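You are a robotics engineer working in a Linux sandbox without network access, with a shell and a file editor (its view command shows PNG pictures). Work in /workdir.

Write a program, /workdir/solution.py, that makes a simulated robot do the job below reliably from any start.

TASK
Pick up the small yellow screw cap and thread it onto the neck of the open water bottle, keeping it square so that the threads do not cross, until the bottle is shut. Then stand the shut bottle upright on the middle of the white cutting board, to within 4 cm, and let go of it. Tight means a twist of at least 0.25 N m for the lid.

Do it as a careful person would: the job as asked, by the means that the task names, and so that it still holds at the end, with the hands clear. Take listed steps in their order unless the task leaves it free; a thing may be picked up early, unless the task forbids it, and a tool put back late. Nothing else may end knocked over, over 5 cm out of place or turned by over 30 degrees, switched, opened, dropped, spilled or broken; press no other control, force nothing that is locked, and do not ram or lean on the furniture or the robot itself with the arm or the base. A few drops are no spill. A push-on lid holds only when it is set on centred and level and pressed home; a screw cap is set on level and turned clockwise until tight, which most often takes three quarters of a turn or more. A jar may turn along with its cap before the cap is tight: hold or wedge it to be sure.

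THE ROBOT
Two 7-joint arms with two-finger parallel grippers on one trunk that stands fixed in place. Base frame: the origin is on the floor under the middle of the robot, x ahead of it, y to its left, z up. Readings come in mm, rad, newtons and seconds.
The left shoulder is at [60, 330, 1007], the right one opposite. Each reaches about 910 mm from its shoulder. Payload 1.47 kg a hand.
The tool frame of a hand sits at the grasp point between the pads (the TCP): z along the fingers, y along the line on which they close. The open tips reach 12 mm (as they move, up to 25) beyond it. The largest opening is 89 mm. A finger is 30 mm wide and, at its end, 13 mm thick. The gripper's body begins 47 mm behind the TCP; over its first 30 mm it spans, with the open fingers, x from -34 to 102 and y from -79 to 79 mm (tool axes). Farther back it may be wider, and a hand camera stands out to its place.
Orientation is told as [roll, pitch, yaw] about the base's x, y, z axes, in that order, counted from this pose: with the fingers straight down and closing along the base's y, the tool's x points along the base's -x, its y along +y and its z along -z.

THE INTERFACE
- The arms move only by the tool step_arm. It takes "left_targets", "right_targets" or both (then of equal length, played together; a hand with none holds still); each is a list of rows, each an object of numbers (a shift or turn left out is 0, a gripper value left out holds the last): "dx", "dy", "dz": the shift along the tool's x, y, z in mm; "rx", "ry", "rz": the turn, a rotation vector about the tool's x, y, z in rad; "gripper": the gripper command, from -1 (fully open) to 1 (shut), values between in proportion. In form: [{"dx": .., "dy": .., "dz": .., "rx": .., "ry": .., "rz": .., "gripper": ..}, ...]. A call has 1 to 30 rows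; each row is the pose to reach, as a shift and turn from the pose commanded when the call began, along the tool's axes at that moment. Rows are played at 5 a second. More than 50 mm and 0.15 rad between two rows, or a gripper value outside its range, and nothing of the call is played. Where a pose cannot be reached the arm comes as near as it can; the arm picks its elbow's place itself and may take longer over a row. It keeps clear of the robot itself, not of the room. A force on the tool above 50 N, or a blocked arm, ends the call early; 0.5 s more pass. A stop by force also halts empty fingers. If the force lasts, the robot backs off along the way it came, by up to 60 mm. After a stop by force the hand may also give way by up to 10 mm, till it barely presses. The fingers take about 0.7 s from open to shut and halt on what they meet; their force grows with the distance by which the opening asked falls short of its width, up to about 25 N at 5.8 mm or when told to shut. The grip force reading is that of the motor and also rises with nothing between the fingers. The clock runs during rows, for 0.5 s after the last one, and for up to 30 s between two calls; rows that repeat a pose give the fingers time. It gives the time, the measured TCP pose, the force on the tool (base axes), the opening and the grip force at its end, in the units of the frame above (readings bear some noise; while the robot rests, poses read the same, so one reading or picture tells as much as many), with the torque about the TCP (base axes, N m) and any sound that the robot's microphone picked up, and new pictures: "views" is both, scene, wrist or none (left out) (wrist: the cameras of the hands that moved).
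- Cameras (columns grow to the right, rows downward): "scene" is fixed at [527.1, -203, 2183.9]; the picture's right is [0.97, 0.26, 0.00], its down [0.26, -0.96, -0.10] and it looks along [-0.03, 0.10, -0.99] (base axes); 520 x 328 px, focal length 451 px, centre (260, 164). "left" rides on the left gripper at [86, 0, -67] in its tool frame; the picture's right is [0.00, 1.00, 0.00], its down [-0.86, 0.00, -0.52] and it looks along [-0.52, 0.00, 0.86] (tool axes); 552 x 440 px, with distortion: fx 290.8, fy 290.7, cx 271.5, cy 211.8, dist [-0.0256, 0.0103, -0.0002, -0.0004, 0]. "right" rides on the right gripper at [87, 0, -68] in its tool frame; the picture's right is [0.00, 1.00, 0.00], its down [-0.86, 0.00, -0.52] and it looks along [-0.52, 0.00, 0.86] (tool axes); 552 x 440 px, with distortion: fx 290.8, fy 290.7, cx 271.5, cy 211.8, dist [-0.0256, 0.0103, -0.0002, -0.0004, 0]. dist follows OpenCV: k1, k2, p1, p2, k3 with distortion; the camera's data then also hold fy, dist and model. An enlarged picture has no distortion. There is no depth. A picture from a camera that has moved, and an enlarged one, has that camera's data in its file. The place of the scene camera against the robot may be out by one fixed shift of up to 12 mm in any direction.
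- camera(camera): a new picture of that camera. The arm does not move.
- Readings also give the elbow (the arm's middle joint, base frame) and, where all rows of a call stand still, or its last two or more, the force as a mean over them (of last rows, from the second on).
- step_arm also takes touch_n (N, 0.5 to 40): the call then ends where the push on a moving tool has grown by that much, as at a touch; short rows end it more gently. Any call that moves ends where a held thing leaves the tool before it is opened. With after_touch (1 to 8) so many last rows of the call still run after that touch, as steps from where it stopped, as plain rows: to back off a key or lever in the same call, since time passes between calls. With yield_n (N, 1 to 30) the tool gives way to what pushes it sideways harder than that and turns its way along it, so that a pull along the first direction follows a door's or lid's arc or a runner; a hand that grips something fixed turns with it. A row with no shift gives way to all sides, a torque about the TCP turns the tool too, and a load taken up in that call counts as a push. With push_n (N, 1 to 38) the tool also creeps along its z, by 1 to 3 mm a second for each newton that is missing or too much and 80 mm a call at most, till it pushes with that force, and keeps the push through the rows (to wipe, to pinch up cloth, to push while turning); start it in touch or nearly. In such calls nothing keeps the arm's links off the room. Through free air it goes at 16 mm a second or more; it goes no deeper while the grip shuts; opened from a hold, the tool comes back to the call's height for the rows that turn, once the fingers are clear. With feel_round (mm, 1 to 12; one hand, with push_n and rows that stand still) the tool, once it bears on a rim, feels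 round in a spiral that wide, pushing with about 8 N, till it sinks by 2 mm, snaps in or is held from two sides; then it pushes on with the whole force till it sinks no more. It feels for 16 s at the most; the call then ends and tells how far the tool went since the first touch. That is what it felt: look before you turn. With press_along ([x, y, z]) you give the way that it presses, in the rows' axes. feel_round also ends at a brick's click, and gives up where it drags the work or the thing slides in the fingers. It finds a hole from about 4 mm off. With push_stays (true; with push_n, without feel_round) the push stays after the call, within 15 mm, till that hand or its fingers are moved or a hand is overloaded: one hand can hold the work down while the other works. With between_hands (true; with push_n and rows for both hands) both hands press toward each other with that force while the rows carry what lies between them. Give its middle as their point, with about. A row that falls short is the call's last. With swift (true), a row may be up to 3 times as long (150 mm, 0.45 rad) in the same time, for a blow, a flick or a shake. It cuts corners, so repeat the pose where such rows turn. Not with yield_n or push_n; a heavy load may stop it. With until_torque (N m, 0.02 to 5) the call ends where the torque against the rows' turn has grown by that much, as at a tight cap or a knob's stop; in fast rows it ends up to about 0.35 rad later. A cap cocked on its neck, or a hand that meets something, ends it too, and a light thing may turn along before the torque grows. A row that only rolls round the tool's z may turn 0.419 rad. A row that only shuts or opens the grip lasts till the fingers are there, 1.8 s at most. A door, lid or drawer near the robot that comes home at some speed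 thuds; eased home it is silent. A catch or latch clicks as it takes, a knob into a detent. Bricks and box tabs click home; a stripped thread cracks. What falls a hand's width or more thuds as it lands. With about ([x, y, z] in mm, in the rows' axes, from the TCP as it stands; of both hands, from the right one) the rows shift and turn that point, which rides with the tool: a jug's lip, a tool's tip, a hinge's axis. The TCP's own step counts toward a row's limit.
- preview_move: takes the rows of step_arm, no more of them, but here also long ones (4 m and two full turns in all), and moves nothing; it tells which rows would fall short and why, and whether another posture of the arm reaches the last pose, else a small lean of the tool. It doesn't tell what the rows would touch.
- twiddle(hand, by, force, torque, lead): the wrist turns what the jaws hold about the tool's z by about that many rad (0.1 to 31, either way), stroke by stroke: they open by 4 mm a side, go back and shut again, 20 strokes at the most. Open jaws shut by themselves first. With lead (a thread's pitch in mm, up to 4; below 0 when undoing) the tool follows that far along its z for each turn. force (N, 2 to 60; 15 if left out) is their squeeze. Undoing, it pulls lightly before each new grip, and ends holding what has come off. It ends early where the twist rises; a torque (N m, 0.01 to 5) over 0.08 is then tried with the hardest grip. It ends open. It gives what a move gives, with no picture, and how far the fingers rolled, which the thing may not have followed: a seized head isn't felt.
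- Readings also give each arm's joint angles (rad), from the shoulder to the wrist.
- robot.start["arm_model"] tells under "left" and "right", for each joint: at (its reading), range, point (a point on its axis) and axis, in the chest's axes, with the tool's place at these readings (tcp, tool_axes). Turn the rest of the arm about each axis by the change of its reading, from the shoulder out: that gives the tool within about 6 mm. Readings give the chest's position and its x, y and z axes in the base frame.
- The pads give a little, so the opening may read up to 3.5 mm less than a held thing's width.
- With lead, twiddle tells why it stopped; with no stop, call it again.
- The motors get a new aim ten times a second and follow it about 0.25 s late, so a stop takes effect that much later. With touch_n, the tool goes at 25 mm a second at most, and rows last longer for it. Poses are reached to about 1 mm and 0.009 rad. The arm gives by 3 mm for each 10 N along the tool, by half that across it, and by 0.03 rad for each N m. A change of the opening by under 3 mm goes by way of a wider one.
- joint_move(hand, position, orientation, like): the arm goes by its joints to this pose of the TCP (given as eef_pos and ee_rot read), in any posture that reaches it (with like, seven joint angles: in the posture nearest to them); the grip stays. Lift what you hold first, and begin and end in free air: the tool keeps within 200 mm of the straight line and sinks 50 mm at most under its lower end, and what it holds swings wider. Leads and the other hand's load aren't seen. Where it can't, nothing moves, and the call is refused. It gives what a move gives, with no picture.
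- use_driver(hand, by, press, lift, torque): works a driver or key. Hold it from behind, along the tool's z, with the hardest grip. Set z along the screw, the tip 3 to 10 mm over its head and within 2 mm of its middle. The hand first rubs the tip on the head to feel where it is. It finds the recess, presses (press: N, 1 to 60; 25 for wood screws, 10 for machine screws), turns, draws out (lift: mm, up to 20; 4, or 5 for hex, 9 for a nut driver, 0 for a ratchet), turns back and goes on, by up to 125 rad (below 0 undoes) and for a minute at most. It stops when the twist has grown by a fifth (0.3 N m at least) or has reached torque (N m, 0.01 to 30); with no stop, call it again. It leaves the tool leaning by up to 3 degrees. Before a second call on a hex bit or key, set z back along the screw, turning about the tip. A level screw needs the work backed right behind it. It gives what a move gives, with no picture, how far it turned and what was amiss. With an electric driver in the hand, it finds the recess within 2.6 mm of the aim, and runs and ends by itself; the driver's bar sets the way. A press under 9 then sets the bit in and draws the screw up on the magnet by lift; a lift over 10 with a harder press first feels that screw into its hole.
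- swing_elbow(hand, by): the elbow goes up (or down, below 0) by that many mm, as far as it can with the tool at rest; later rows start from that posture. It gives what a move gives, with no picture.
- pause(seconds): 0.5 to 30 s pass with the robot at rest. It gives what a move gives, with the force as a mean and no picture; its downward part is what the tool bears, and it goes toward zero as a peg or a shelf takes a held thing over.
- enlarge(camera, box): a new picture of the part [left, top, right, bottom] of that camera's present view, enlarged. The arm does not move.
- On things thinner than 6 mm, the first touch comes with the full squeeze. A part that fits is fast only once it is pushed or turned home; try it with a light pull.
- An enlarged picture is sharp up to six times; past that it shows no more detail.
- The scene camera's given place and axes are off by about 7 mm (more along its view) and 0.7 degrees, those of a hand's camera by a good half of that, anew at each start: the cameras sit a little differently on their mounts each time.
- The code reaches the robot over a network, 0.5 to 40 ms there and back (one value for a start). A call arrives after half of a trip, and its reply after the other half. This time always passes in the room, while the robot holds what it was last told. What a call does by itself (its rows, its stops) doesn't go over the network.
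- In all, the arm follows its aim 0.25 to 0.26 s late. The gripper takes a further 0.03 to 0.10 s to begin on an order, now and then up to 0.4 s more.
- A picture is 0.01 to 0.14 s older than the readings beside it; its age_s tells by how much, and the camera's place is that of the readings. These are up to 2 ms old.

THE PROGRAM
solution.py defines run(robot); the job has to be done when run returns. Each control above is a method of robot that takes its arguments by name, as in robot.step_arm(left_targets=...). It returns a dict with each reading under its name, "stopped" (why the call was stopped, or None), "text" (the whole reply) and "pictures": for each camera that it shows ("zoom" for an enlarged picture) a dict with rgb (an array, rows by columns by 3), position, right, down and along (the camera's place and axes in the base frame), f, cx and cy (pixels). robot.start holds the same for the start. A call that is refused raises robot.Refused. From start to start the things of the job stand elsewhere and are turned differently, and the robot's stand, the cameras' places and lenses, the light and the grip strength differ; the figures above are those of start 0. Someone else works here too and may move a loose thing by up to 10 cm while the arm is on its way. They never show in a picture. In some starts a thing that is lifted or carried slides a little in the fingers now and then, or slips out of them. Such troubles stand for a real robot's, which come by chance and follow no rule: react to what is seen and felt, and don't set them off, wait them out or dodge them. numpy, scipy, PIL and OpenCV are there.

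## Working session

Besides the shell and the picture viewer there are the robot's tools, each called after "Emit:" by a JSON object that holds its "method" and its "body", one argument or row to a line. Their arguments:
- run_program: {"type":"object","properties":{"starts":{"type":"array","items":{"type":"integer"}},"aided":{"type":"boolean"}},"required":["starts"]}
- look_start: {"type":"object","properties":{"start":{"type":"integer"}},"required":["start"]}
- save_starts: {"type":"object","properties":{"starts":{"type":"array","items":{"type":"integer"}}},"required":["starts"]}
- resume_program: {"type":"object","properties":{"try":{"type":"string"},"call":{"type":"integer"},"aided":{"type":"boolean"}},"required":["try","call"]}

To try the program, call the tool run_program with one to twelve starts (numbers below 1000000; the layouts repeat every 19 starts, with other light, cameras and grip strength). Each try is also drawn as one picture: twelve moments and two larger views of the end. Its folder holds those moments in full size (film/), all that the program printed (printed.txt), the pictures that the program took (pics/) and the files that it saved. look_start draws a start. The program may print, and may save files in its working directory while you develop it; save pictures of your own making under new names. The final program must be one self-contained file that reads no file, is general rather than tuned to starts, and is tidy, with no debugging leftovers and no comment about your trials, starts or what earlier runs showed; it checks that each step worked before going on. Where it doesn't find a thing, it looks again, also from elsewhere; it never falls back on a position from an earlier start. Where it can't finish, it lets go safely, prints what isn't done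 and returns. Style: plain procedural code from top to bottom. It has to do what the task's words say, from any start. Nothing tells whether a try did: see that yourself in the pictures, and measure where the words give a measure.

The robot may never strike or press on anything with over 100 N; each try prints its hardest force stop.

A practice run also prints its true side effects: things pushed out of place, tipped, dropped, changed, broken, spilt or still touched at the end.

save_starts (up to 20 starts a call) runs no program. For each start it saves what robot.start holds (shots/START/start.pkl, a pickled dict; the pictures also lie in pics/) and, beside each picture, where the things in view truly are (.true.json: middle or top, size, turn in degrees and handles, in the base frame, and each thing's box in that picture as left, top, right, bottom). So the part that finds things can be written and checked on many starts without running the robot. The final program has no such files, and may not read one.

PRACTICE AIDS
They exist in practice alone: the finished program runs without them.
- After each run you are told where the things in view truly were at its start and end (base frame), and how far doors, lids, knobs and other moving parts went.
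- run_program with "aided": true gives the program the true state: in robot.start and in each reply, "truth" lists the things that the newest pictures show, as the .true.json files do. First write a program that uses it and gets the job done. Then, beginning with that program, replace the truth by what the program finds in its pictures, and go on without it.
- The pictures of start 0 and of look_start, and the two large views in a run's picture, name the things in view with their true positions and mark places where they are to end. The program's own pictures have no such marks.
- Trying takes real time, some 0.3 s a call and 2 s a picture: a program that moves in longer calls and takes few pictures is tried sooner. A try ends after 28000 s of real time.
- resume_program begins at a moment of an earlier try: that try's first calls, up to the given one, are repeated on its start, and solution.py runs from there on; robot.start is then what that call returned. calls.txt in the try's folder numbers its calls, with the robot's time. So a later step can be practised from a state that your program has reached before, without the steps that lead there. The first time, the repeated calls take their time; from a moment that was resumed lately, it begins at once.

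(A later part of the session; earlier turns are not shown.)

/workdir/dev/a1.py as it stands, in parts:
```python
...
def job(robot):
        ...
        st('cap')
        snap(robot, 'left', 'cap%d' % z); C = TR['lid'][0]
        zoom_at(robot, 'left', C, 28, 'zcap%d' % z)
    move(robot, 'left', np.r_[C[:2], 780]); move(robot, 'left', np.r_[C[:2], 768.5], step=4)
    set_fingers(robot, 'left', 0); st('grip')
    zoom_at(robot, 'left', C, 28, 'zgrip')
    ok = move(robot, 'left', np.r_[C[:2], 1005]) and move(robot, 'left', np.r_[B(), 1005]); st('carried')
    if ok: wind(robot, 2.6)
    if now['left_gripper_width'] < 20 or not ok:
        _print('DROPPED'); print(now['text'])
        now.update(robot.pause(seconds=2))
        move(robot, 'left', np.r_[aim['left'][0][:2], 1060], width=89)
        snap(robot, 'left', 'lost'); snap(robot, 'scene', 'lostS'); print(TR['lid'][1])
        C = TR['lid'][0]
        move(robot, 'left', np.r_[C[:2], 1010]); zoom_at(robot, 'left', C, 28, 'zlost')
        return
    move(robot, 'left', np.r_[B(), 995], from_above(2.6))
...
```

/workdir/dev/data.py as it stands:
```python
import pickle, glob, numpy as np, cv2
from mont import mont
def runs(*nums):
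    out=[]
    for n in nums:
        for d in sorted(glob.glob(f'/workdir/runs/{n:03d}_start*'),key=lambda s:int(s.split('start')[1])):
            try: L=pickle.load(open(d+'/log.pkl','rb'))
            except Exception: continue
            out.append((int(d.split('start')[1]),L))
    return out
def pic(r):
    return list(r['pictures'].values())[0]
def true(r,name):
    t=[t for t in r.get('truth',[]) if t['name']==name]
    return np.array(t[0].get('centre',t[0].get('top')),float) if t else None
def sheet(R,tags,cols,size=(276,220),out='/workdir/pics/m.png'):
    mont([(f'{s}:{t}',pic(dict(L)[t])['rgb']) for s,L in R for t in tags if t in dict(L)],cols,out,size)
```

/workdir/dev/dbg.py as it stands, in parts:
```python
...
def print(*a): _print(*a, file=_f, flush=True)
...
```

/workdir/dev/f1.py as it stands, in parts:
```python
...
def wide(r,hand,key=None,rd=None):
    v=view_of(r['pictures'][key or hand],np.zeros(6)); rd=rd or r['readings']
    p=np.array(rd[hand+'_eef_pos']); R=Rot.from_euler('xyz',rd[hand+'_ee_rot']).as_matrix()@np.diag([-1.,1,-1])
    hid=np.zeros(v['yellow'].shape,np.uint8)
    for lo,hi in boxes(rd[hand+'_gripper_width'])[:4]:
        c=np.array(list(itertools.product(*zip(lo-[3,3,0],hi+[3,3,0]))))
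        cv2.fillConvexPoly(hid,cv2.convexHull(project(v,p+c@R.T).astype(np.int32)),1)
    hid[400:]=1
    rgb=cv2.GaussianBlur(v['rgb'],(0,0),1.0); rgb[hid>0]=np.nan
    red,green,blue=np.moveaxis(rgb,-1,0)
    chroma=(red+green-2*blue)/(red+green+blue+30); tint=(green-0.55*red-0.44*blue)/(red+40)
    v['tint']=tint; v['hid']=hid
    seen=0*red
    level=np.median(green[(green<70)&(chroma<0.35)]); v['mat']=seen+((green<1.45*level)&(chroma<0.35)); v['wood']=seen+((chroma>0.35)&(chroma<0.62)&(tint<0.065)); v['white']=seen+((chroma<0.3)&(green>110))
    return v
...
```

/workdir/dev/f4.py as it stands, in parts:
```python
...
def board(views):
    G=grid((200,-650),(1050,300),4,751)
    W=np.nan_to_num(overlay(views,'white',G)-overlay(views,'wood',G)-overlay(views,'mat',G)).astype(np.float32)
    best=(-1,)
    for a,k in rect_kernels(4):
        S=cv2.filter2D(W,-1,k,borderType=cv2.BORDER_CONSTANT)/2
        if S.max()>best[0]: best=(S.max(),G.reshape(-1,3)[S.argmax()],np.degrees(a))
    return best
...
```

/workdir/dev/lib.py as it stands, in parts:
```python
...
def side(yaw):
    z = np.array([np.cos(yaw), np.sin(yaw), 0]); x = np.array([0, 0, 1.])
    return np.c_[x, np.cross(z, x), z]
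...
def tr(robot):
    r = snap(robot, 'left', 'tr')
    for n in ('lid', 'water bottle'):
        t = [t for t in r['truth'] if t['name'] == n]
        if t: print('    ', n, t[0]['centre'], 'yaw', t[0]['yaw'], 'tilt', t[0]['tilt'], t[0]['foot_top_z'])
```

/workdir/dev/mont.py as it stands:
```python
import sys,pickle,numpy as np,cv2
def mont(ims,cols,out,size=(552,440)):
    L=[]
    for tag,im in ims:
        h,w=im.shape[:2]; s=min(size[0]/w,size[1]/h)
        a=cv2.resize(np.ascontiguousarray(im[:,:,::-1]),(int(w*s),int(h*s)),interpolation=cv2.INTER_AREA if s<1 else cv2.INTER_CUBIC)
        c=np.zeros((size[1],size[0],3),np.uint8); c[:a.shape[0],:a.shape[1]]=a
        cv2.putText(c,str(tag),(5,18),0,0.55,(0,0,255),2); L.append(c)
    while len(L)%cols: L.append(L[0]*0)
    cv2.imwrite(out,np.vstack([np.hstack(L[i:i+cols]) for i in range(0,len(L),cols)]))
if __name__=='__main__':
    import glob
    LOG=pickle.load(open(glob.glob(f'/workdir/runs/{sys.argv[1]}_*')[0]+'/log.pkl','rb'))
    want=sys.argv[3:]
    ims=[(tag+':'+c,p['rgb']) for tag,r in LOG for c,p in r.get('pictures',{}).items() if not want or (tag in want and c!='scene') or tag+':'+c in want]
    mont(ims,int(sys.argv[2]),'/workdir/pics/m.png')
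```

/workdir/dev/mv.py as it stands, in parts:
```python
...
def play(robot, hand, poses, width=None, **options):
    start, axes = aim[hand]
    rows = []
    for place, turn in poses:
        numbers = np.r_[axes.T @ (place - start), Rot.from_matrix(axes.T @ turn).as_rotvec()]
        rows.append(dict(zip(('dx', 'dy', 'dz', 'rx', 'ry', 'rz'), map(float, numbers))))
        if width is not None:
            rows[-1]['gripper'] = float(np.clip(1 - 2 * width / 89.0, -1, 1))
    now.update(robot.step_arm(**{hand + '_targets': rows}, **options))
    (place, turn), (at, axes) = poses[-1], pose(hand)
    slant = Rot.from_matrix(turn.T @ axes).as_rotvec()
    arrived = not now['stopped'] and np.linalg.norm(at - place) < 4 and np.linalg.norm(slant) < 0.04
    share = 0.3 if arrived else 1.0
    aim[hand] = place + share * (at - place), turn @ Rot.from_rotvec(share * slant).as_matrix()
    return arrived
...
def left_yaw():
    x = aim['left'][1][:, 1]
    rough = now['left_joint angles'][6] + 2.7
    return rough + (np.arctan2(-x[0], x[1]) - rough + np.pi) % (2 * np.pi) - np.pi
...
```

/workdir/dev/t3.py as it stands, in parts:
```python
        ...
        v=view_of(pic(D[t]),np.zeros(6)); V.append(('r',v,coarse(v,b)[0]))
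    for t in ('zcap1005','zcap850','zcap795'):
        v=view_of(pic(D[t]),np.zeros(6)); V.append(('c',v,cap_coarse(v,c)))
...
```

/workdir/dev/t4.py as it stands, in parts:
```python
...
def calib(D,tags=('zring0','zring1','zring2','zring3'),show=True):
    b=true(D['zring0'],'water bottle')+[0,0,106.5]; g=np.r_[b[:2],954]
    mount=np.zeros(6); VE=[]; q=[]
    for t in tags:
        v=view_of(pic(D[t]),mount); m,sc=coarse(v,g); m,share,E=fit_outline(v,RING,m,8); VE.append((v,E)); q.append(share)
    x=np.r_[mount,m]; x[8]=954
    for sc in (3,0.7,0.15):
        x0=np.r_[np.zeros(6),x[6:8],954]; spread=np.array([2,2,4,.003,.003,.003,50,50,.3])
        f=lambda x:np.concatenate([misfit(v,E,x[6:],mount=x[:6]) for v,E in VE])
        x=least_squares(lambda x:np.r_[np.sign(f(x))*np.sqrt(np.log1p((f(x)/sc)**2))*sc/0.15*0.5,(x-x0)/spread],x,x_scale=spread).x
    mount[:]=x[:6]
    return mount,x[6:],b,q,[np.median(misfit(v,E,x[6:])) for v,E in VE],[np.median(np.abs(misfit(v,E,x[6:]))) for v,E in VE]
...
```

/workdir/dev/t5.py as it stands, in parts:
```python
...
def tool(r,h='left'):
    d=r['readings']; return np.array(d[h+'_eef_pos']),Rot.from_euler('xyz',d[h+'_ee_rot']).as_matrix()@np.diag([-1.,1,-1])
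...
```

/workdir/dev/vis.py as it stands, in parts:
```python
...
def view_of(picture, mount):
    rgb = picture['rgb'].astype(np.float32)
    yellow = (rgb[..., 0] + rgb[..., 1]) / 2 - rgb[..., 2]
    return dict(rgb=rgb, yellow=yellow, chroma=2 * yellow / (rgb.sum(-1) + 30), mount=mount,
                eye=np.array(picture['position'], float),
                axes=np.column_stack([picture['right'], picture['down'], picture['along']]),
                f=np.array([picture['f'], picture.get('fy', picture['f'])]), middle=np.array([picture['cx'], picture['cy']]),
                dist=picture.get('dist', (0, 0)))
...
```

View /workdir/pics/m.png

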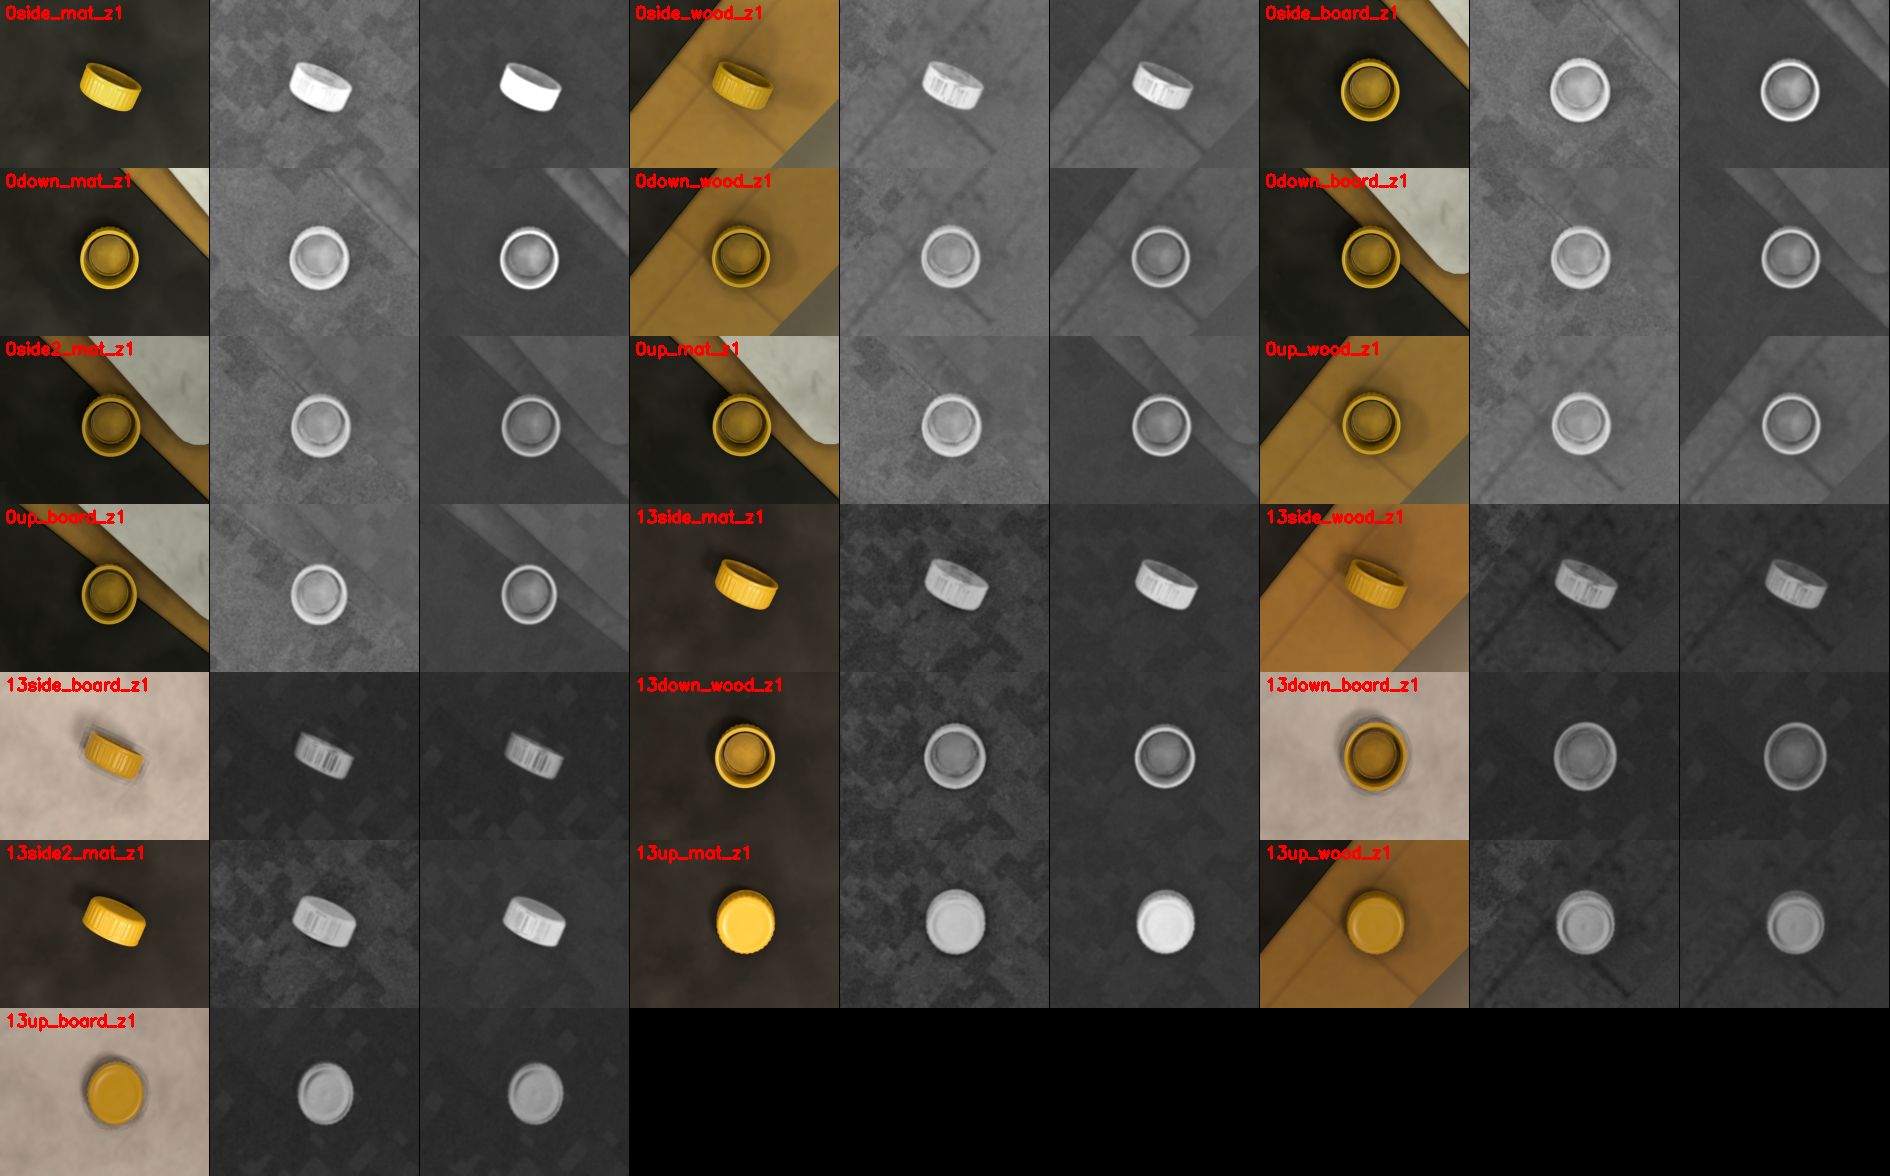

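```bash
cd /workdir/dev; cat > main.py <<'E'
"""Screws the yellow cap onto the water bottle and stands the bottle on the middle of the cutting board.

The right hand holds the bottle from the side. The left hand does the close looking and fetches, seats
and tightens the cap. Lengths are in mm, angles in rad, places in the base frame.
"""
import itertools

import cv2
import numpy as np
from scipy import ndimage
from scipy.optimize import least_squares
from scipy.spatial.transform import Rotation as Rot

UP = np.array([0.0, 0.0, 1.0])
FINGERS_DOWN = np.diag([-1.0, 1.0, -1.0])
SHOULDER = {'left': np.array([60.0, 330.0, 1007.0]), 'right': np.array([60.0, -330.0, 1007.0])}
WRIST_BACK, WRIST_REACH = 330.0, 730.0
YAW_RANGE = (0.35, 5.1)                       # of the left hand with the fingers down

TABLE = 741.0
BOARD_SIZE = np.array([380.0, 260.0])
BOARD_THICKNESS = 10.0
BOTTLE_HEIGHT = 213.0
BOTTLE_GRIP = 95.0                            # height of the grip over the bottle's foot
TRAVEL = TABLE + BOTTLE_HEIGHT + 51.0         # the left hand passes over the bottle at this height
CAP_RADIUS, CAP_HALF = 15.8, 6.4
CAP_DEPTH = 20.0                              # from the TCP to the middle of the held cap

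# Shapes as (radius, height): the bottle and its yellow neck ring from the mouth, the cap from its middle.
BOTTLE_PROFILE = [(20, -50), (31, -80), (32, -110), (32, -140), (32, -170), (32, -200)]
RING_BAND = (15.2, -14.0)
# Outlines as (shape, half the arc that is seen, number of points, 1 if yellow lies inside or else -1).
RING = [([(15.66, -16.0), (15.83, -13.1)], 1.8, 41, 1), ([(14.58, -12.2)], 1.3, 25, -1)]
CAP = [([(15.82, -6.42), (15.27, 4.3), (14.4, 6.05)], 3.09, 60, 1)]

now = {}      # the latest readings
aim = {}      # the commanded pose of each hand
known = {}    # what has been found so far


class Stuck(Exception):
    """The job cannot be finished."""


# ---------------------------------------------------------------- geometry

def turned(axis, angle):
    return Rot.from_euler(axis, angle).as_matrix()


def heading(yaw):
    return np.array([np.cos(yaw), np.sin(yaw), 0.0])


def at_height(place, z):
    return np.array([place[0], place[1], z], float)


def apart(a, b):
    """Level distance between places."""
    return np.linalg.norm(np.asarray(a)[..., :2] - np.asarray(b)[..., :2], axis=-1)


def grid(low, high, step, z):
    x, y = np.meshgrid(np.arange(low[0], high[0], step), np.arange(low[1], high[1], step), indexing='ij')
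    return np.dstack([x, y, np.full(x.shape, z)])


def revolve(profile, count):
    return np.array([r * heading(2 * np.pi * i / count) + z * UP for r, z in profile for i in range(count)])


def from_above(yaw, pitch=0.0):
    """Tool axes with the fingers down and the camera looking along yaw."""
    return turned('z', yaw) @ FINGERS_DOWN @ turned('y', pitch)


def lying(yaw):
    """Axes with x up and z level along yaw."""
    return np.column_stack([UP, np.cross(heading(yaw), UP), heading(yaw)])


def from_side(place, swing=0.0):
    """Tool axes in which the right hand reaches a place from the side, with its camera on top."""
    return lying(np.radians(np.interp(place[0], [550, 740, 850], [90, 65, 45])) + swing)


def in_reach(hand, place, turn):
    return np.linalg.norm(place - WRIST_BACK * turn[:, 2] - SHOULDER[hand]) <= WRIST_REACH


def hand_boxes(width):
    """Corners of boxes round fingers, knuckles and body, in the tool frame."""
    half, tip = width / 2, 25 - (width / 89) ** 2 * 12
    return np.array([
        [(-16, half, -10), (16, half + 13, tip)], [(-16, -half - 13, -10), (16, -half, tip)],
        [(-16, half - 5, -47), (16, half + 33, -10)], [(-16, -half - 33, -47), (16, 5 - half, -10)],
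        [(-35, -52, -160), (35, 52, -47)], [(-12, -82, -85), (12, 82, -45)], [(-56, -25, -118), (-30, 25, -80)],
        [(35, -20, -120), (103, 20, -47)], [(-45, -45, -360), (45, 45, -160)]], float)


def holding_boxes():
    """The boxes of the right hand and of the bottle in it."""
    bottle = [(-BOTTLE_GRIP, -30, -30), (BOTTLE_HEIGHT - BOTTLE_GRIP, 30, 30)]
    return np.concatenate([hand_boxes(64), [bottle]])


def holding_points(place, turn):
    boxes = [itertools.product(*(np.linspace(a, b, int((b - a) / 16) + 2) for a, b in zip(*box)))
             for box in holding_boxes()]
    return place + np.array(list(itertools.chain(*boxes))) @ turn.T


def clearance(boxes, place, turn, points):
    """Least distance between points and boxes that ride with a tool."""
    local = ((points - place) @ turn)[:, None]
    outside = np.maximum(np.maximum(boxes[:, 0] - local, local - boxes[:, 1]), 0)
    return np.sqrt(np.min((outside ** 2).sum(-1), initial=1e4))


# ---------------------------------------------------------------- moving

def pose(hand):
    axes = Rot.from_euler('xyz', now[hand + '_ee_rot']).as_matrix() @ FINGERS_DOWN
    return np.array(now[hand + '_eef_pos'], float), axes


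def play(robot, hand, poses, width=None, **options):
    """Plays poses as one call and tells whether the hand arrived at the last."""
    start, axes = aim[hand]
    rows = []
    for place, turn in poses:
        numbers = np.r_[axes.T @ (place - start), Rot.from_matrix(axes.T @ turn).as_rotvec()]
        rows.append(dict(zip(('dx', 'dy', 'dz', 'rx', 'ry', 'rz'), map(float, numbers))))
        if width is not None:
            rows[-1]['gripper'] = float(np.clip(1 - 2 * width / 89, -1, 1))
    now.update(robot.step_arm(**{hand + '_targets': rows}, **options))
    (place, turn), (reached, axes) = poses[-1], pose(hand)
    slant = Rot.from_matrix(turn.T @ axes).as_rotvec()
    arrived = not now['stopped'] and np.linalg.norm(reached - place) < 4 and np.linalg.norm(slant) < 0.04
    trust = 0.3 if arrived else 1.0
    aim[hand] = place + trust * (reached - place), turn @ Rot.from_rotvec(trust * slant).as_matrix()
    return arrived


def move(robot, hand, place, turn=None, step=30.0, **options):
    """Goes in a straight line and tells whether the hand arrived."""
    start, axes = aim[hand]
    swing = Rot.from_matrix(axes.T @ (axes if turn is None else turn)).as_rotvec()
    count = int(max(np.linalg.norm(place - start) / step, np.linalg.norm(swing) / 0.12)) + 1
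    shares = np.r_[np.arange(1, count + 1) / count, 1.0]
    poses = [(start + s * (place - start), axes @ Rot.from_rotvec(s * swing).as_matrix()) for s in shares]
    parts = np.array_split(np.arange(len(poses)), len(poses) // 25 + 1)
    return all(play(robot, hand, [poses[i] for i in part], **options) for part in parts)


def set_fingers(robot, hand, width):
    play(robot, hand, [aim[hand]] * 4, width=width)


def holds_cap():
    return 26 < now['left_gripper_width'] < 36 and now['left_grip_force'] > 3


def holds_bottle():
    return 52 < now['right_gripper_width'] < 68 and now['right_grip_force'] > 3


def left_yaw():
    """The left hand's yaw, unwrapped by the reading of its last joint."""
    across = aim['left'][1][:, 1]
    rough = now['left_joint angles'][6] + 2.7
    return rough + (np.arctan2(-across[0], across[1]) - rough + np.pi) % (2 * np.pi) - np.pi


def hover(robot, place, yaw, **options):
    """Takes the left hand, fingers down and over the bottle's height, as near a place as it reaches."""
    start = aim['left'][0]
    if start[2] < TRAVEL - 3:
        move(robot, 'left', at_height(start, TRAVEL))
    while not in_reach('left', place, FINGERS_DOWN):
        place = place + 0.01 * (at_height(SHOULDER['left'], place[2]) - place)
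    start, first = aim['left'][0], left_yaw()
    legs = int(abs(yaw - first) / 2.5) + 1
    return all(move(robot, 'left', start + s * (place - start), from_above(first + s * (yaw - first)), **options)
               for s in np.arange(1, legs + 1) / legs)


def repose_right(robot, place, turn, joints):
    orientation = Rot.from_matrix(turn @ FINGERS_DOWN).as_euler('xyz')
    now.update(robot.joint_move(hand='right', position=place, orientation=orientation.tolist(), like=joints))
    aim['right'] = pose('right')


def lower(robot, hand, depth, force):
    """Goes down slowly and tells whether the hand or its load met something."""
    move(robot, hand, aim[hand][0] - depth * UP, step=1.5, touch_n=force)
    return bool(now['stopped'])


# ---------------------------------------------------------------- pictures

def view_of(picture, mount):
    """A picture's camera and colour measures. The tint tells the cap's yellow from wood and grey."""
    rgb = picture['rgb'].astype(np.float32)
    red, green, blue = np.moveaxis(rgb, -1, 0)
    return dict(bright=green, yellow=(red + green) / 2 - blue, chroma=(red + green - 2 * blue) / (rgb.sum(-1) + 30),
                tint=500 * (green - 0.55 * red - 0.44 * blue) / (red + 40),
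                mount=mount, eye=np.array(picture['position'], float),
                axes=np.column_stack([picture['right'], picture['down'], picture['along']]),
                f=np.array([picture['f'], picture.get('fy', picture['f'])]),
                middle=np.array([picture['cx'], picture['cy']]), dist=picture.get('dist', (0, 0)))


def project(view, points):
    """Pixels of points. The mount is the camera's small shift and turn from its given pose."""
    local = (points - view['eye']) @ view['axes'] - view['mount'][:3]
    local = local + np.cross(local, view['mount'][3:])
    flat = local[..., :2] / np.maximum(local[..., 2:], 1.0)
    r2 = np.minimum((flat ** 2).sum(-1, keepdims=True), 2.0)
    return view['middle'] + view['f'] * flat * (1 + view['dist'][0] * r2 + view['dist'][1] * r2 ** 2)


def sample(image, pixels):
    pixels = np.clip(np.atleast_3d(pixels.T).T if pixels.ndim < 3 else pixels, -1e4, 1e4).astype(np.float32)
    return cv2.remap(image, pixels, None, cv2.INTER_LINEAR, borderValue=(np.nan,) * 4)


def shown(view, name, points):
    """A measure of the picture where points appear in it; NaN where they are out of sight."""
    return sample(view[name], project(view, points))


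def mean_of(values):
    """The mean over the first axis of what is not NaN; 0 where all is."""
    return np.nansum(values, 0) / np.maximum(np.isfinite(values).sum(0), 1)


def look(robot, hand):
    """A whole picture, sorted into mat, wood, white and other things, with the fingers blanked out."""
    view = view_of(robot.camera(camera=hand)['pictures'][hand], known['mount'] * (hand == 'left'))
    place, axes = pose(hand)
    known[hand + ' lens'] = dict(view, eye=axes.T @ (view['eye'] - place), axes=axes.T @ view['axes'])
    blank = np.zeros_like(view['bright'])
    blank[-40:] = np.nan
    for low, high in hand_boxes(now[hand + '_gripper_width'])[:4]:
        corners = place + np.array(list(itertools.product(*zip(low - 3, high + 3)))) @ axes.T
        cv2.fillConvexPoly(blank, cv2.convexHull(project(view, corners).astype(np.int32)), np.nan)
    bright, chroma, tint = (cv2.GaussianBlur(view[name], (0, 0), 1.0) for name in ('bright', 'chroma', 'tint'))
    dark = 1.45 * np.median(np.r_[bright[(bright < 70) & (chroma < 0.35)], 40])
    view['mat'] = blank + ((bright < dark) & (chroma < 0.35))
    view['wood'] = blank + ((chroma >= 0.35) & (chroma < 0.62) & (tint < 33))
    view['white'] = blank + ((bright > 110) & (chroma < 0.3))
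    view['other'] = 1 - view['mat'] - view['wood'] - view['white']
    view['tint'] = blank + np.minimum(tint, 70) * (chroma > 0.45)
    return view


def zoom(robot, point, radius):
    """An enlarged picture of what lies round a point, by the left camera; None if that is out of view."""
    lens, (place, axes) = dict(known['left lens'], mount=known['mount']), pose('left')
    local = axes.T @ (point - place)
    middle = project(lens, local)
    half = max(radius * lens['f'][0] / np.linalg.norm(local - lens['eye']), 40)
    size = np.array(lens['bright'].shape[::-1])
    if np.any(middle < 15) or np.any(middle > size - 15):
        return None
    box = np.r_[np.maximum(middle - half, 0), np.minimum(middle + half, size)].astype(int).tolist()
    return view_of(robot.enlarge(camera='left', box=box)['pictures']['zoom'], known['mount'])


# ---------------------------------------------------------------- outlines

def find_edges(view, name, model, place, turn, reach):
    """Pairs points of a model's outline with the nearest sharp end of yellow: rows of point, normal, edge."""
    found = []
    image = cv2.GaussianBlur(view[name], (0, 0), 1.0)
    scale = view['f'][0] / np.linalg.norm(place - view['eye'])
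    steps = np.linspace(-reach, reach, 41) * scale
    top, foot = project(view, np.array([place, place - 10 * UP + 0.01 * (view['eye'] - place) * [1, 1, 0]]))
    for profile, half_arc, count, sign in model:
        points = revolve(profile, 180)
        pixels = project(view, place + points @ turn.T)
        angles = np.arctan2(*(foot - top)[::-1]) + np.linspace(-half_arc, half_arc, count)
        normals = np.column_stack([np.cos(angles), np.sin(angles)])
        picks = (pixels @ normals.T).argmax(0)
        lines = pixels[picks, None] + steps[:, None] * normals[:, None]
        fall = np.nan_to_num(sign * (sample(image, lines - normals[:, None]) - sample(image, lines + normals[:, None])))
        peak = np.abs(np.arange(len(steps)) - fall.argmax(1)[:, None]) < 5
        weights = np.clip(fall - 0.7 * fall.max(1, keepdims=True), 0, None) * peak + 1e-9
        edge = (pixels[picks] * normals).sum(1) + (weights * steps).sum(1) / weights.sum(1)
        edge[fall.max(1) < 3] += 100 * scale
        found.append(np.column_stack([points[picks], normals / scale, edge / scale]))
    return np.vstack(found)


def misfit(view, edges, place, turn):
    return (project(view, place + edges[:, :3] @ turn.T) * edges[:, 3:5]).sum(1) - edges[:, 5]


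def robust_fit(gaps, spread, scale, start=None):
    """The changes, expected within about spread, that close most of the gaps to within scale."""
    def cost(x):
        ratio = gaps(x * spread) / scale
        return np.r_[np.sign(ratio) * np.sqrt(np.log1p(ratio ** 2)), x]
    return spread * least_squares(cost, np.zeros(len(spread)) if start is None else start / spread).x


def fit_outline(view, name, model, place, turn, spread):
    """Fits a shift and turn, in the model's axes. Gives place, axes, the share that fits and the edges."""
    def changed(x):
        return place + turn @ x[:3], turn @ Rot.from_rotvec(x[3:]).as_matrix()
    change = np.zeros(6)
    for reach in (2.2, 1.3, 0.7):
        edges = find_edges(view, name, model, *changed(change), reach)
        change = robust_fit(lambda x: misfit(view, edges, *changed(x)), np.array(spread) + 1e-6, reach / 4, change)
    return *changed(change), np.mean(np.abs(misfit(view, edges, *changed(change))) < 0.25), edges


def best_outline(view, name, places, turn):
    """The strength of the cap's outline at the best of many places, and that place."""
    edges = find_edges(view, name, CAP, places.mean(0), turn, 1.0)
    pixels = project(view, places[:, None] + edges[:, :3] @ turn.T)
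    step = 0.8 * edges[:, 3:5] / (edges[:, 3:5] ** 2).sum(1, keepdims=True)
    fall = np.nan_to_num(sample(view[name], pixels - step) - sample(view[name], pixels + step))
    strength = np.clip(fall, -10, 40).mean(1)
    return strength.max(), places[strength.argmax()]


def ring_score(view, mouths):
    """How much the near half of the neck ring shows for each place of the mouth."""
    toward = view['eye'] - mouths
    bearing = np.arctan2(toward[..., 1], toward[..., 0])
    slant = apart(view['eye'], mouths) / np.abs(toward[..., 2])
    blur = max(0.3, 0.4 * view['f'][0] / np.linalg.norm(toward, axis=-1).mean())
    chroma = cv2.GaussianBlur(view['chroma'], (0, 0), blur)
    ridges = []
    for angle in np.linspace(-1.5, 1.5, 15):
        out = np.dstack([np.cos(bearing + angle), np.sin(bearing + angle), 0 * bearing])
        band = mouths + RING_BAND[0] * out + RING_BAND[1] * UP
        gap = out * (2.4 + 2.2 * slant * np.cos(angle))[..., None]
        inner, middle, outer = (sample(chroma, project(view, band + side * gap)) for side in (-1, 0, 1))
        ridges.append(np.clip(np.minimum(middle - outer, 2 * (middle - inner)), -0.1, 0.25))
    return np.nan_to_num(np.mean(ridges, 0))


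def fit_neck(view, guess, span, height_spread=0.0):
    """The middle of the mouth and the ring's edges, if the ring shows within span of the guess."""
    if view is None:
        return None, None
    mouths = grid(guess - span, guess + span, 0.7, guess[2])
    start = mouths.reshape(-1, 3)[ring_score(view, mouths).argmax()]
    mouth, _, share, edges = fit_outline(view, 'yellow', RING, start, np.eye(3), (20, 20, height_spread, 0, 0, 0))
    return (mouth, edges) if share > 0.6 else (None, None)


def fit_loose_cap(view, guess, span):
    """The middle and axes of a cap that lies flat or on its side within span of the guess, or None."""
    if view is None:
        return None
    floor = ground_height(guess)
    options = [(np.eye(3), CAP_HALF, (20, 20, 2, 0, 0, 0))]
    options += [(lying(yaw), CAP_RADIUS, (2, 20, 20, 0.3, 0, 0)) for yaw in np.arange(0, np.pi, np.pi / 16)]
    found = [best_outline(view, 'tint', grid(guess - span, guess + span, 1.0, floor + rise).reshape(-1, 3), turn)
             for turn, rise, _ in options]
    best = np.argmax([strength for strength, _ in found])
    place, turn, share, _ = fit_outline(view, 'tint', CAP, found[best][1], options[best][0], options[best][2])
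    return (place, turn) if found[best][0] > 12 and share > 0.3 else None


def closed_end(view, place, turn):
    """The direction of the cap's closed end: the end in view is hollow if it is dark within its rim."""
    facing = turn[:, 2] * np.sign(turn[:, 2] @ (view['eye'] - place))
    rim, within = (np.median(shown(view, 'bright', place + CAP_HALF * facing + revolve([(r, 0)], 36) @ turn.T))
                   for r in (14.9, 11.5))
    return facing if within > 0.8 * rim else -facing


def fit_held_cap(view):
    """The middle and axes of the cap in the left fingers, or None."""
    place, axes = pose('left')
    level = axes @ FINGERS_DOWN
    places = place + grid((-12, 6), (12, 30), 0.7, 0.0).reshape(-1, 3)[:, [0, 2, 1]] @ axes.T
    start = best_outline(view, 'yellow', places, level)[1]
    middle, turn, share, _ = fit_outline(view, 'yellow', CAP, start, level, (10, 2, 10, 0, 0.1, 0))
    if turn[:, 2] @ level[:, 2] > np.cos(0.07):
        middle, turn, share, _ = fit_outline(view, 'yellow', CAP, middle, level, (10, 2, 10, 0, 0, 0))
    return (middle, turn) if share > 0.4 else None
E
cat > o1.py <<'E'
import sys; sys.path.insert(0,'.')
from data import *
import main as M, time, warnings
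from main import *
np.set_printoptions(precision=2,suppress=True,linewidth=200)
import t4
M.ground_height=lambda g: FLOOR
def rep(tag,v,c,floor,want):
    global FLOOR; FLOOR=floor; t=time.time()
    g=c+[5,-6,0]; span=14
    options=[(np.eye(3), CAP_HALF, (20, 20, 2, 0, 0, 0))]+[(lying(yaw), CAP_RADIUS, (2, 20, 20, 0.3, 0, 0)) for yaw in np.arange(0, np.pi, np.pi / 16)]
    found = [best_outline(v, 'tint', grid(g - span, g + span, 1.0, floor + rise).reshape(-1, 3), turn) for turn, rise, _ in options]
    best = np.argmax([s for s, _ in found])
    place, turn, share, _ = fit_outline(v, 'tint', CAP, found[best][1], options[best][0], options[best][2])
    facing = turn[:, 2] * np.sign(turn[:, 2] @ (v['eye'] - place))
    rim, within = (np.median(shown(v, 'bright', place + CAP_HALF * facing + revolve([(r, 0)], 36) @ turn.T)) for r in (14.9, 11.5))
    print(tag,want,'flat %.0f side %.0f'%(found[0][0],max(s for s,_ in found[1:])),'share %.2f'%share,place-c,facing,'ratio %.2f'%(within/rim),round(time.time()-t,1))
for s,L in runs(17):
    mount=t4.calib(dict(L))[0]
    for t,r in L:
        if t[-3:] in('_z1','_z2') and true(r,'lid') is not None:
            T=[x for x in r['truth'] if x['name']=='lid'][0]
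            rep(f'{s}{t}',view_of(pic(r),mount),true(r,'lid'),751 if T['foot_top_z'][0]>747 else 741,T['tilt'])
for s,L in runs(16)[:8]:
    D=dict(L); mount=t4.calib(D)[0]
    for t in ('zcap1005','zcap795'):
        if t in D and true(D[t],'lid') is not None: rep(f'{s}{t}',view_of(pic(D[t]),mount),true(D[t],'lid'),741,0)
    rep(f'{s}FALSE',view_of(pic(D['zring0']),mount),np.r_[true(D['zring0'],'water bottle')[:2]+[60,25],748],741,0)
E
python o1.py
```

```text
0side_mat_z1 90 flat 13 side 35 share 0.98 [0.3  0.48 3.39] [ 0.32 -0.95  0.  ] ratio 0.60 0.4
0side_mat_z2 90 flat 12 side 35 share 0.88 [-0.31  0.6   2.87] [-0.32  0.95  0.  ] ratio 2.89 0.5
0side_wood_z1 89 flat 12 side 32 share 0.93 [-1.28  0.46 -1.94] [ 0.32 -0.95 -0.  ] ratio 0.59 0.5
0side_wood_z2 89 flat 14 side 29 share 0.83 [-1.71 -0.38 -0.14] [-0.33  0.94  0.  ] ratio 1.20 0.5
0side_board_z1 180 flat 39 side 36 share 0.70 [-0.73  0.81  5.55] [-0.  0.  1.] ratio 0.88 0.4
0side_board_z2 180 flat 37 side 35 share 0.77 [-1.51  0.32  4.68] [ 0. -0.  1.] ratio 0.85 0.5
0down_mat_z1 180 flat 38 side 36 share 0.73 [-0.73  0.86  5.96] [-0.  0.  1.] ratio 0.86 0.5
0down_mat_z2 180 flat 35 side 36 share 0.80 [-3.24  0.71  3.02] [ 0.93 -0.37  0.  ] ratio 0.93 0.5
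0down_wood_z1 180 flat 34 side 28 share 0.75 [-1.25  0.31  5.02] [0. 0. 1.] ratio 0.70 0.5
0down_wood_z2 180 flat 33 side 24 share 0.70 [-1.76 -0.56  4.58] [-0.  0.  1.] ratio 0.78 0.5
0down_board_z1 180 flat 35 side 32 share 0.60 [-0.61  0.58  4.84] [0. 0. 1.] ratio 1.00 0.5
0down_board_z2 180 flat 35 side 36 share 0.78 [-2.99  0.59  2.65] [ 0.92 -0.38  0.  ] ratio 0.92 0.5
0side2_mat_z1 180 flat 34 side 30 share 0.65 [-0.84  0.15  4.96] [-0.  0.  1.] ratio 0.83 0.5
0side2_mat_z2 180 flat 36 side 34 share 0.72 [-1.55 -0.69  4.13] [ 0. -0.  1.] ratio 0.73 0.4
0up_mat_z1 180 flat 34 side 31 share 0.62 [-0.89  0.05  5.1 ] [0. 0. 1.] ratio 1.03 0.4
0up_mat_z2 180 flat 36 side 33 share 0.70 [-1.55 -0.68  3.6 ] [ 0. -0.  1.] ratio 0.76 0.4
0up_wood_z1 180 flat 32 side 29 share 0.72 [-0.83  0.52  4.69] [-0.  0.  1.] ratio 0.67 0.4
0up_wood_z2 180 flat 32 side 24 share 0.67 [-1.32 -0.44  4.29] [-0.  0.  1.] ratio 0.74 0.5
0up_board_z1 180 flat 37 side 29 share 0.60 [-0.82  1.35  2.9 ] [ 0. -0.  1.] ratio 0.54 0.4
0up_board_z2 180 flat 37 side 35 share 0.67 [-1.17  0.67  4.91] [-0.  0.  1.] ratio 0.68 0.5
13side_mat_z1 90 flat 11 side 34 share 0.90 [ 0.12 -0.8   2.28] [ 0.31 -0.95  0.  ] ratio 0.63 0.4
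13side_mat_z2 90 flat 12 side 30 share 0.87 [0.9  0.18 1.91] [-0.32  0.95  0.  ] ratio 2.43 0.4
13side_wood_z1 90 flat 11 side 24 share 0.97 [ 0.59 -0.71  0.77] [ 0.32 -0.95  0.  ] ratio 0.57 0.6
13side_wood_z2 90 flat 12 side 25 share 0.90 [ 1.43 -0.71 -0.7 ] [-0.32  0.95  0.  ] ratio 1.16 0.5
13side_board_z1 90 flat 8 side 19 share 0.42 [ 2.79 -6.29 -1.13] [-0.4  -0.92  0.  ] ratio 1.00 0.4
13side_board_z2 90 flat 9 side 18 share 0.45 [-0.69  3.49 -2.46] [-0.76  0.65 -0.  ] ratio 0.97 0.4
13down_wood_z1 180 flat 33 side 36 share 0.85 [1.66 0.31 6.79] [0.84 0.54 0.  ] ratio 1.15 0.4
13down_wood_z2 180 flat 31 side 35 share 0.88 [-1.01  1.11  3.1 ] [ 0.83 -0.56  0.  ] ratio 0.90 0.5
13down_board_z1 180 flat 39 side 19 share 0.77 [-0.97 -0.21  0.91] [0. 0. 1.] ratio 0.48 0.4
13down_board_z2 180 flat 26 side 21 share 0.43 [ 0.01 -4.6  -2.27] [ 0. -0.  1.] ratio 0.73 0.6
13side2_mat_z1 89 flat 11 side 30 share 0.48 [-0.5   1.31 -2.82] [ 0.31 -0.95 -0.  ] ratio 0.92 0.5
13side2_mat_z2 89 flat 12 side 24 share 0.57 [ 1.17 -0.01 -1.96] [-0.31  0.95 -0.  ] ratio 1.70 0.6
13up_mat_z1 0 flat 38 side 35 share 0.98 [ 0.32 -0.74  4.49] [0. 0. 1.] ratio 1.58 0.5
13up_mat_z2 0 flat 36 side 33 share 1.00 [1.42 0.49 4.13] [-0. -0.  1.] ratio 1.52 0.5
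13up_wood_z1 0 flat 33 side 23 share 0.98 [ 0.11 -0.37  1.68] [ 0. -0.  1.] ratio 1.42 0.4
13up_wood_z2 0 flat 35 side 22 share 0.97 [ 1.14 -0.07  1.67] [-0.  0.  1.] ratio 1.45 0.4
13up_board_z1 0 flat 31 side 20 share 0.50 [ -1.66   0.09 -10.76] [ 0. -0.  1.] ratio 1.07 0.5
13up_board_z2 0 flat 29 side 25 share 0.93 [ 0.87 -1.43 -2.35] [-0.  0.  1.] ratio 1.17 0.5
3zcap1005 0 flat 40 side 36 share 0.97 [ 0.44 -0.44  1.91] [ 0. -0.  1.] ratio 1.30 0.3
3zcap795 0 flat 37 side 20 share 1.00 [ 0.25 -0.68  1.6 ] [-0. -0.  1.] ratio 3.06 0.3
3FALSE 0 flat 7 side 15 share 0.52 [ -1.72 -14.71  11.49] [ 0.08 -1.    0.  ] ratio 1.00 0.4
4zcap1005 0 flat 40 side 36 share 1.00 [-0.56  0.05  2.91] [-0. -0.  1.] ratio 1.62 0.4
4zcap795 0 flat 38 side 19 share 1.00 [-0.31 -0.16 -0.12] [-0. -0.  1.] ratio 2.50 0.4
4FALSE 0 flat 11 side 22 share 0.63 [ -1.24 -15.03  10.62] [-0.34 -0.94  0.  ] ratio 0.80 0.5
5zcap1005 0 flat 40 side 35 share 0.98 [-1.34 -1.38  4.38] [0. 0. 1.] ratio 1.66 0.4
5zcap795 0 flat 37 side 18 share 0.95 [-0.67 -0.67 -0.13] [-0. -0.  1.] ratio 2.46 0.4
5FALSE 0 flat 10 side 20 share 0.32 [ -8.6  -10.48  11.82] [-0.6 -0.8  0. ] ratio 1.19 0.5
6zcap1005 0 flat 40 side 32 share 0.98 [-0.29 -0.69 -0.1 ] [-0. -0.  1.] ratio 1.34 0.4
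6zcap795 0 flat 38 side 19 share 0.98 [-0.55 -0.34 -0.3 ] [-0. -0.  1.] ratio 2.47 0.4
6FALSE 0 flat 8 side 19 share 0.60 [  8.89 -18.79  11.25] [ 0.21 -0.98 -0.  ] ratio 0.90 0.4
7zcap1005 0 flat 40 side 26 share 1.00 [ 1.14 -0.01 -0.22] [-0.  0.  1.] ratio 1.40 0.4
7zcap795 0 flat 36 side 20 share 1.00 [ 0.22 -0.94 -0.41] [-0. -0.  1.] ratio 2.62 0.3
7FALSE 0 flat 8 side 15 share 0.47 [  9.4  -15.75  13.92] [ 0.19 -0.98  0.  ] ratio 0.77 0.5
8zcap1005 0 flat 40 side 27 share 0.98 [-0.91 -1.58 -0.56] [-0.  0.  1.] ratio 1.33 0.4
8zcap795 0 flat 33 side 19 share 0.98 [-0.42 -0.26 -0.87] [-0. -0.  1.] ratio 1.86 0.4
8FALSE 0 flat 9 side 21 share 0.52 [  2.21 -12.42   4.44] [-0.39 -0.92  0.  ] ratio 1.09 0.4
9zcap1005 0 flat 40 side 29 share 0.98 [-1.4  -0.19  1.9 ] [-0.  0.  1.] ratio 1.31 0.4
9zcap795 0 flat 36 side 20 share 1.00 [-0.69 -0.4   1.9 ] [-0.  0.  1.] ratio 2.60 0.5
9FALSE 0 flat 8 side 17 share 0.72 [-6.87  5.96  5.38] [-0.59  0.81  0.  ] ratio 0.88 0.5
10zcap1005 0 flat 40 side 22 share 1.00 [-0.19 -0.36 -0.67] [-0.  0.  1.] ratio 1.36 0.5
10zcap795 0 flat 37 side 17 share 0.98 [ 0.2  -0.87 -0.74] [-0. -0.  1.] ratio 2.26 0.5
10FALSE 0 flat 9 side 19 share 0.62 [  4.65 -20.2    6.2 ] [ 0.19 -0.98 -0.  ] ratio 0.67 0.5
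```

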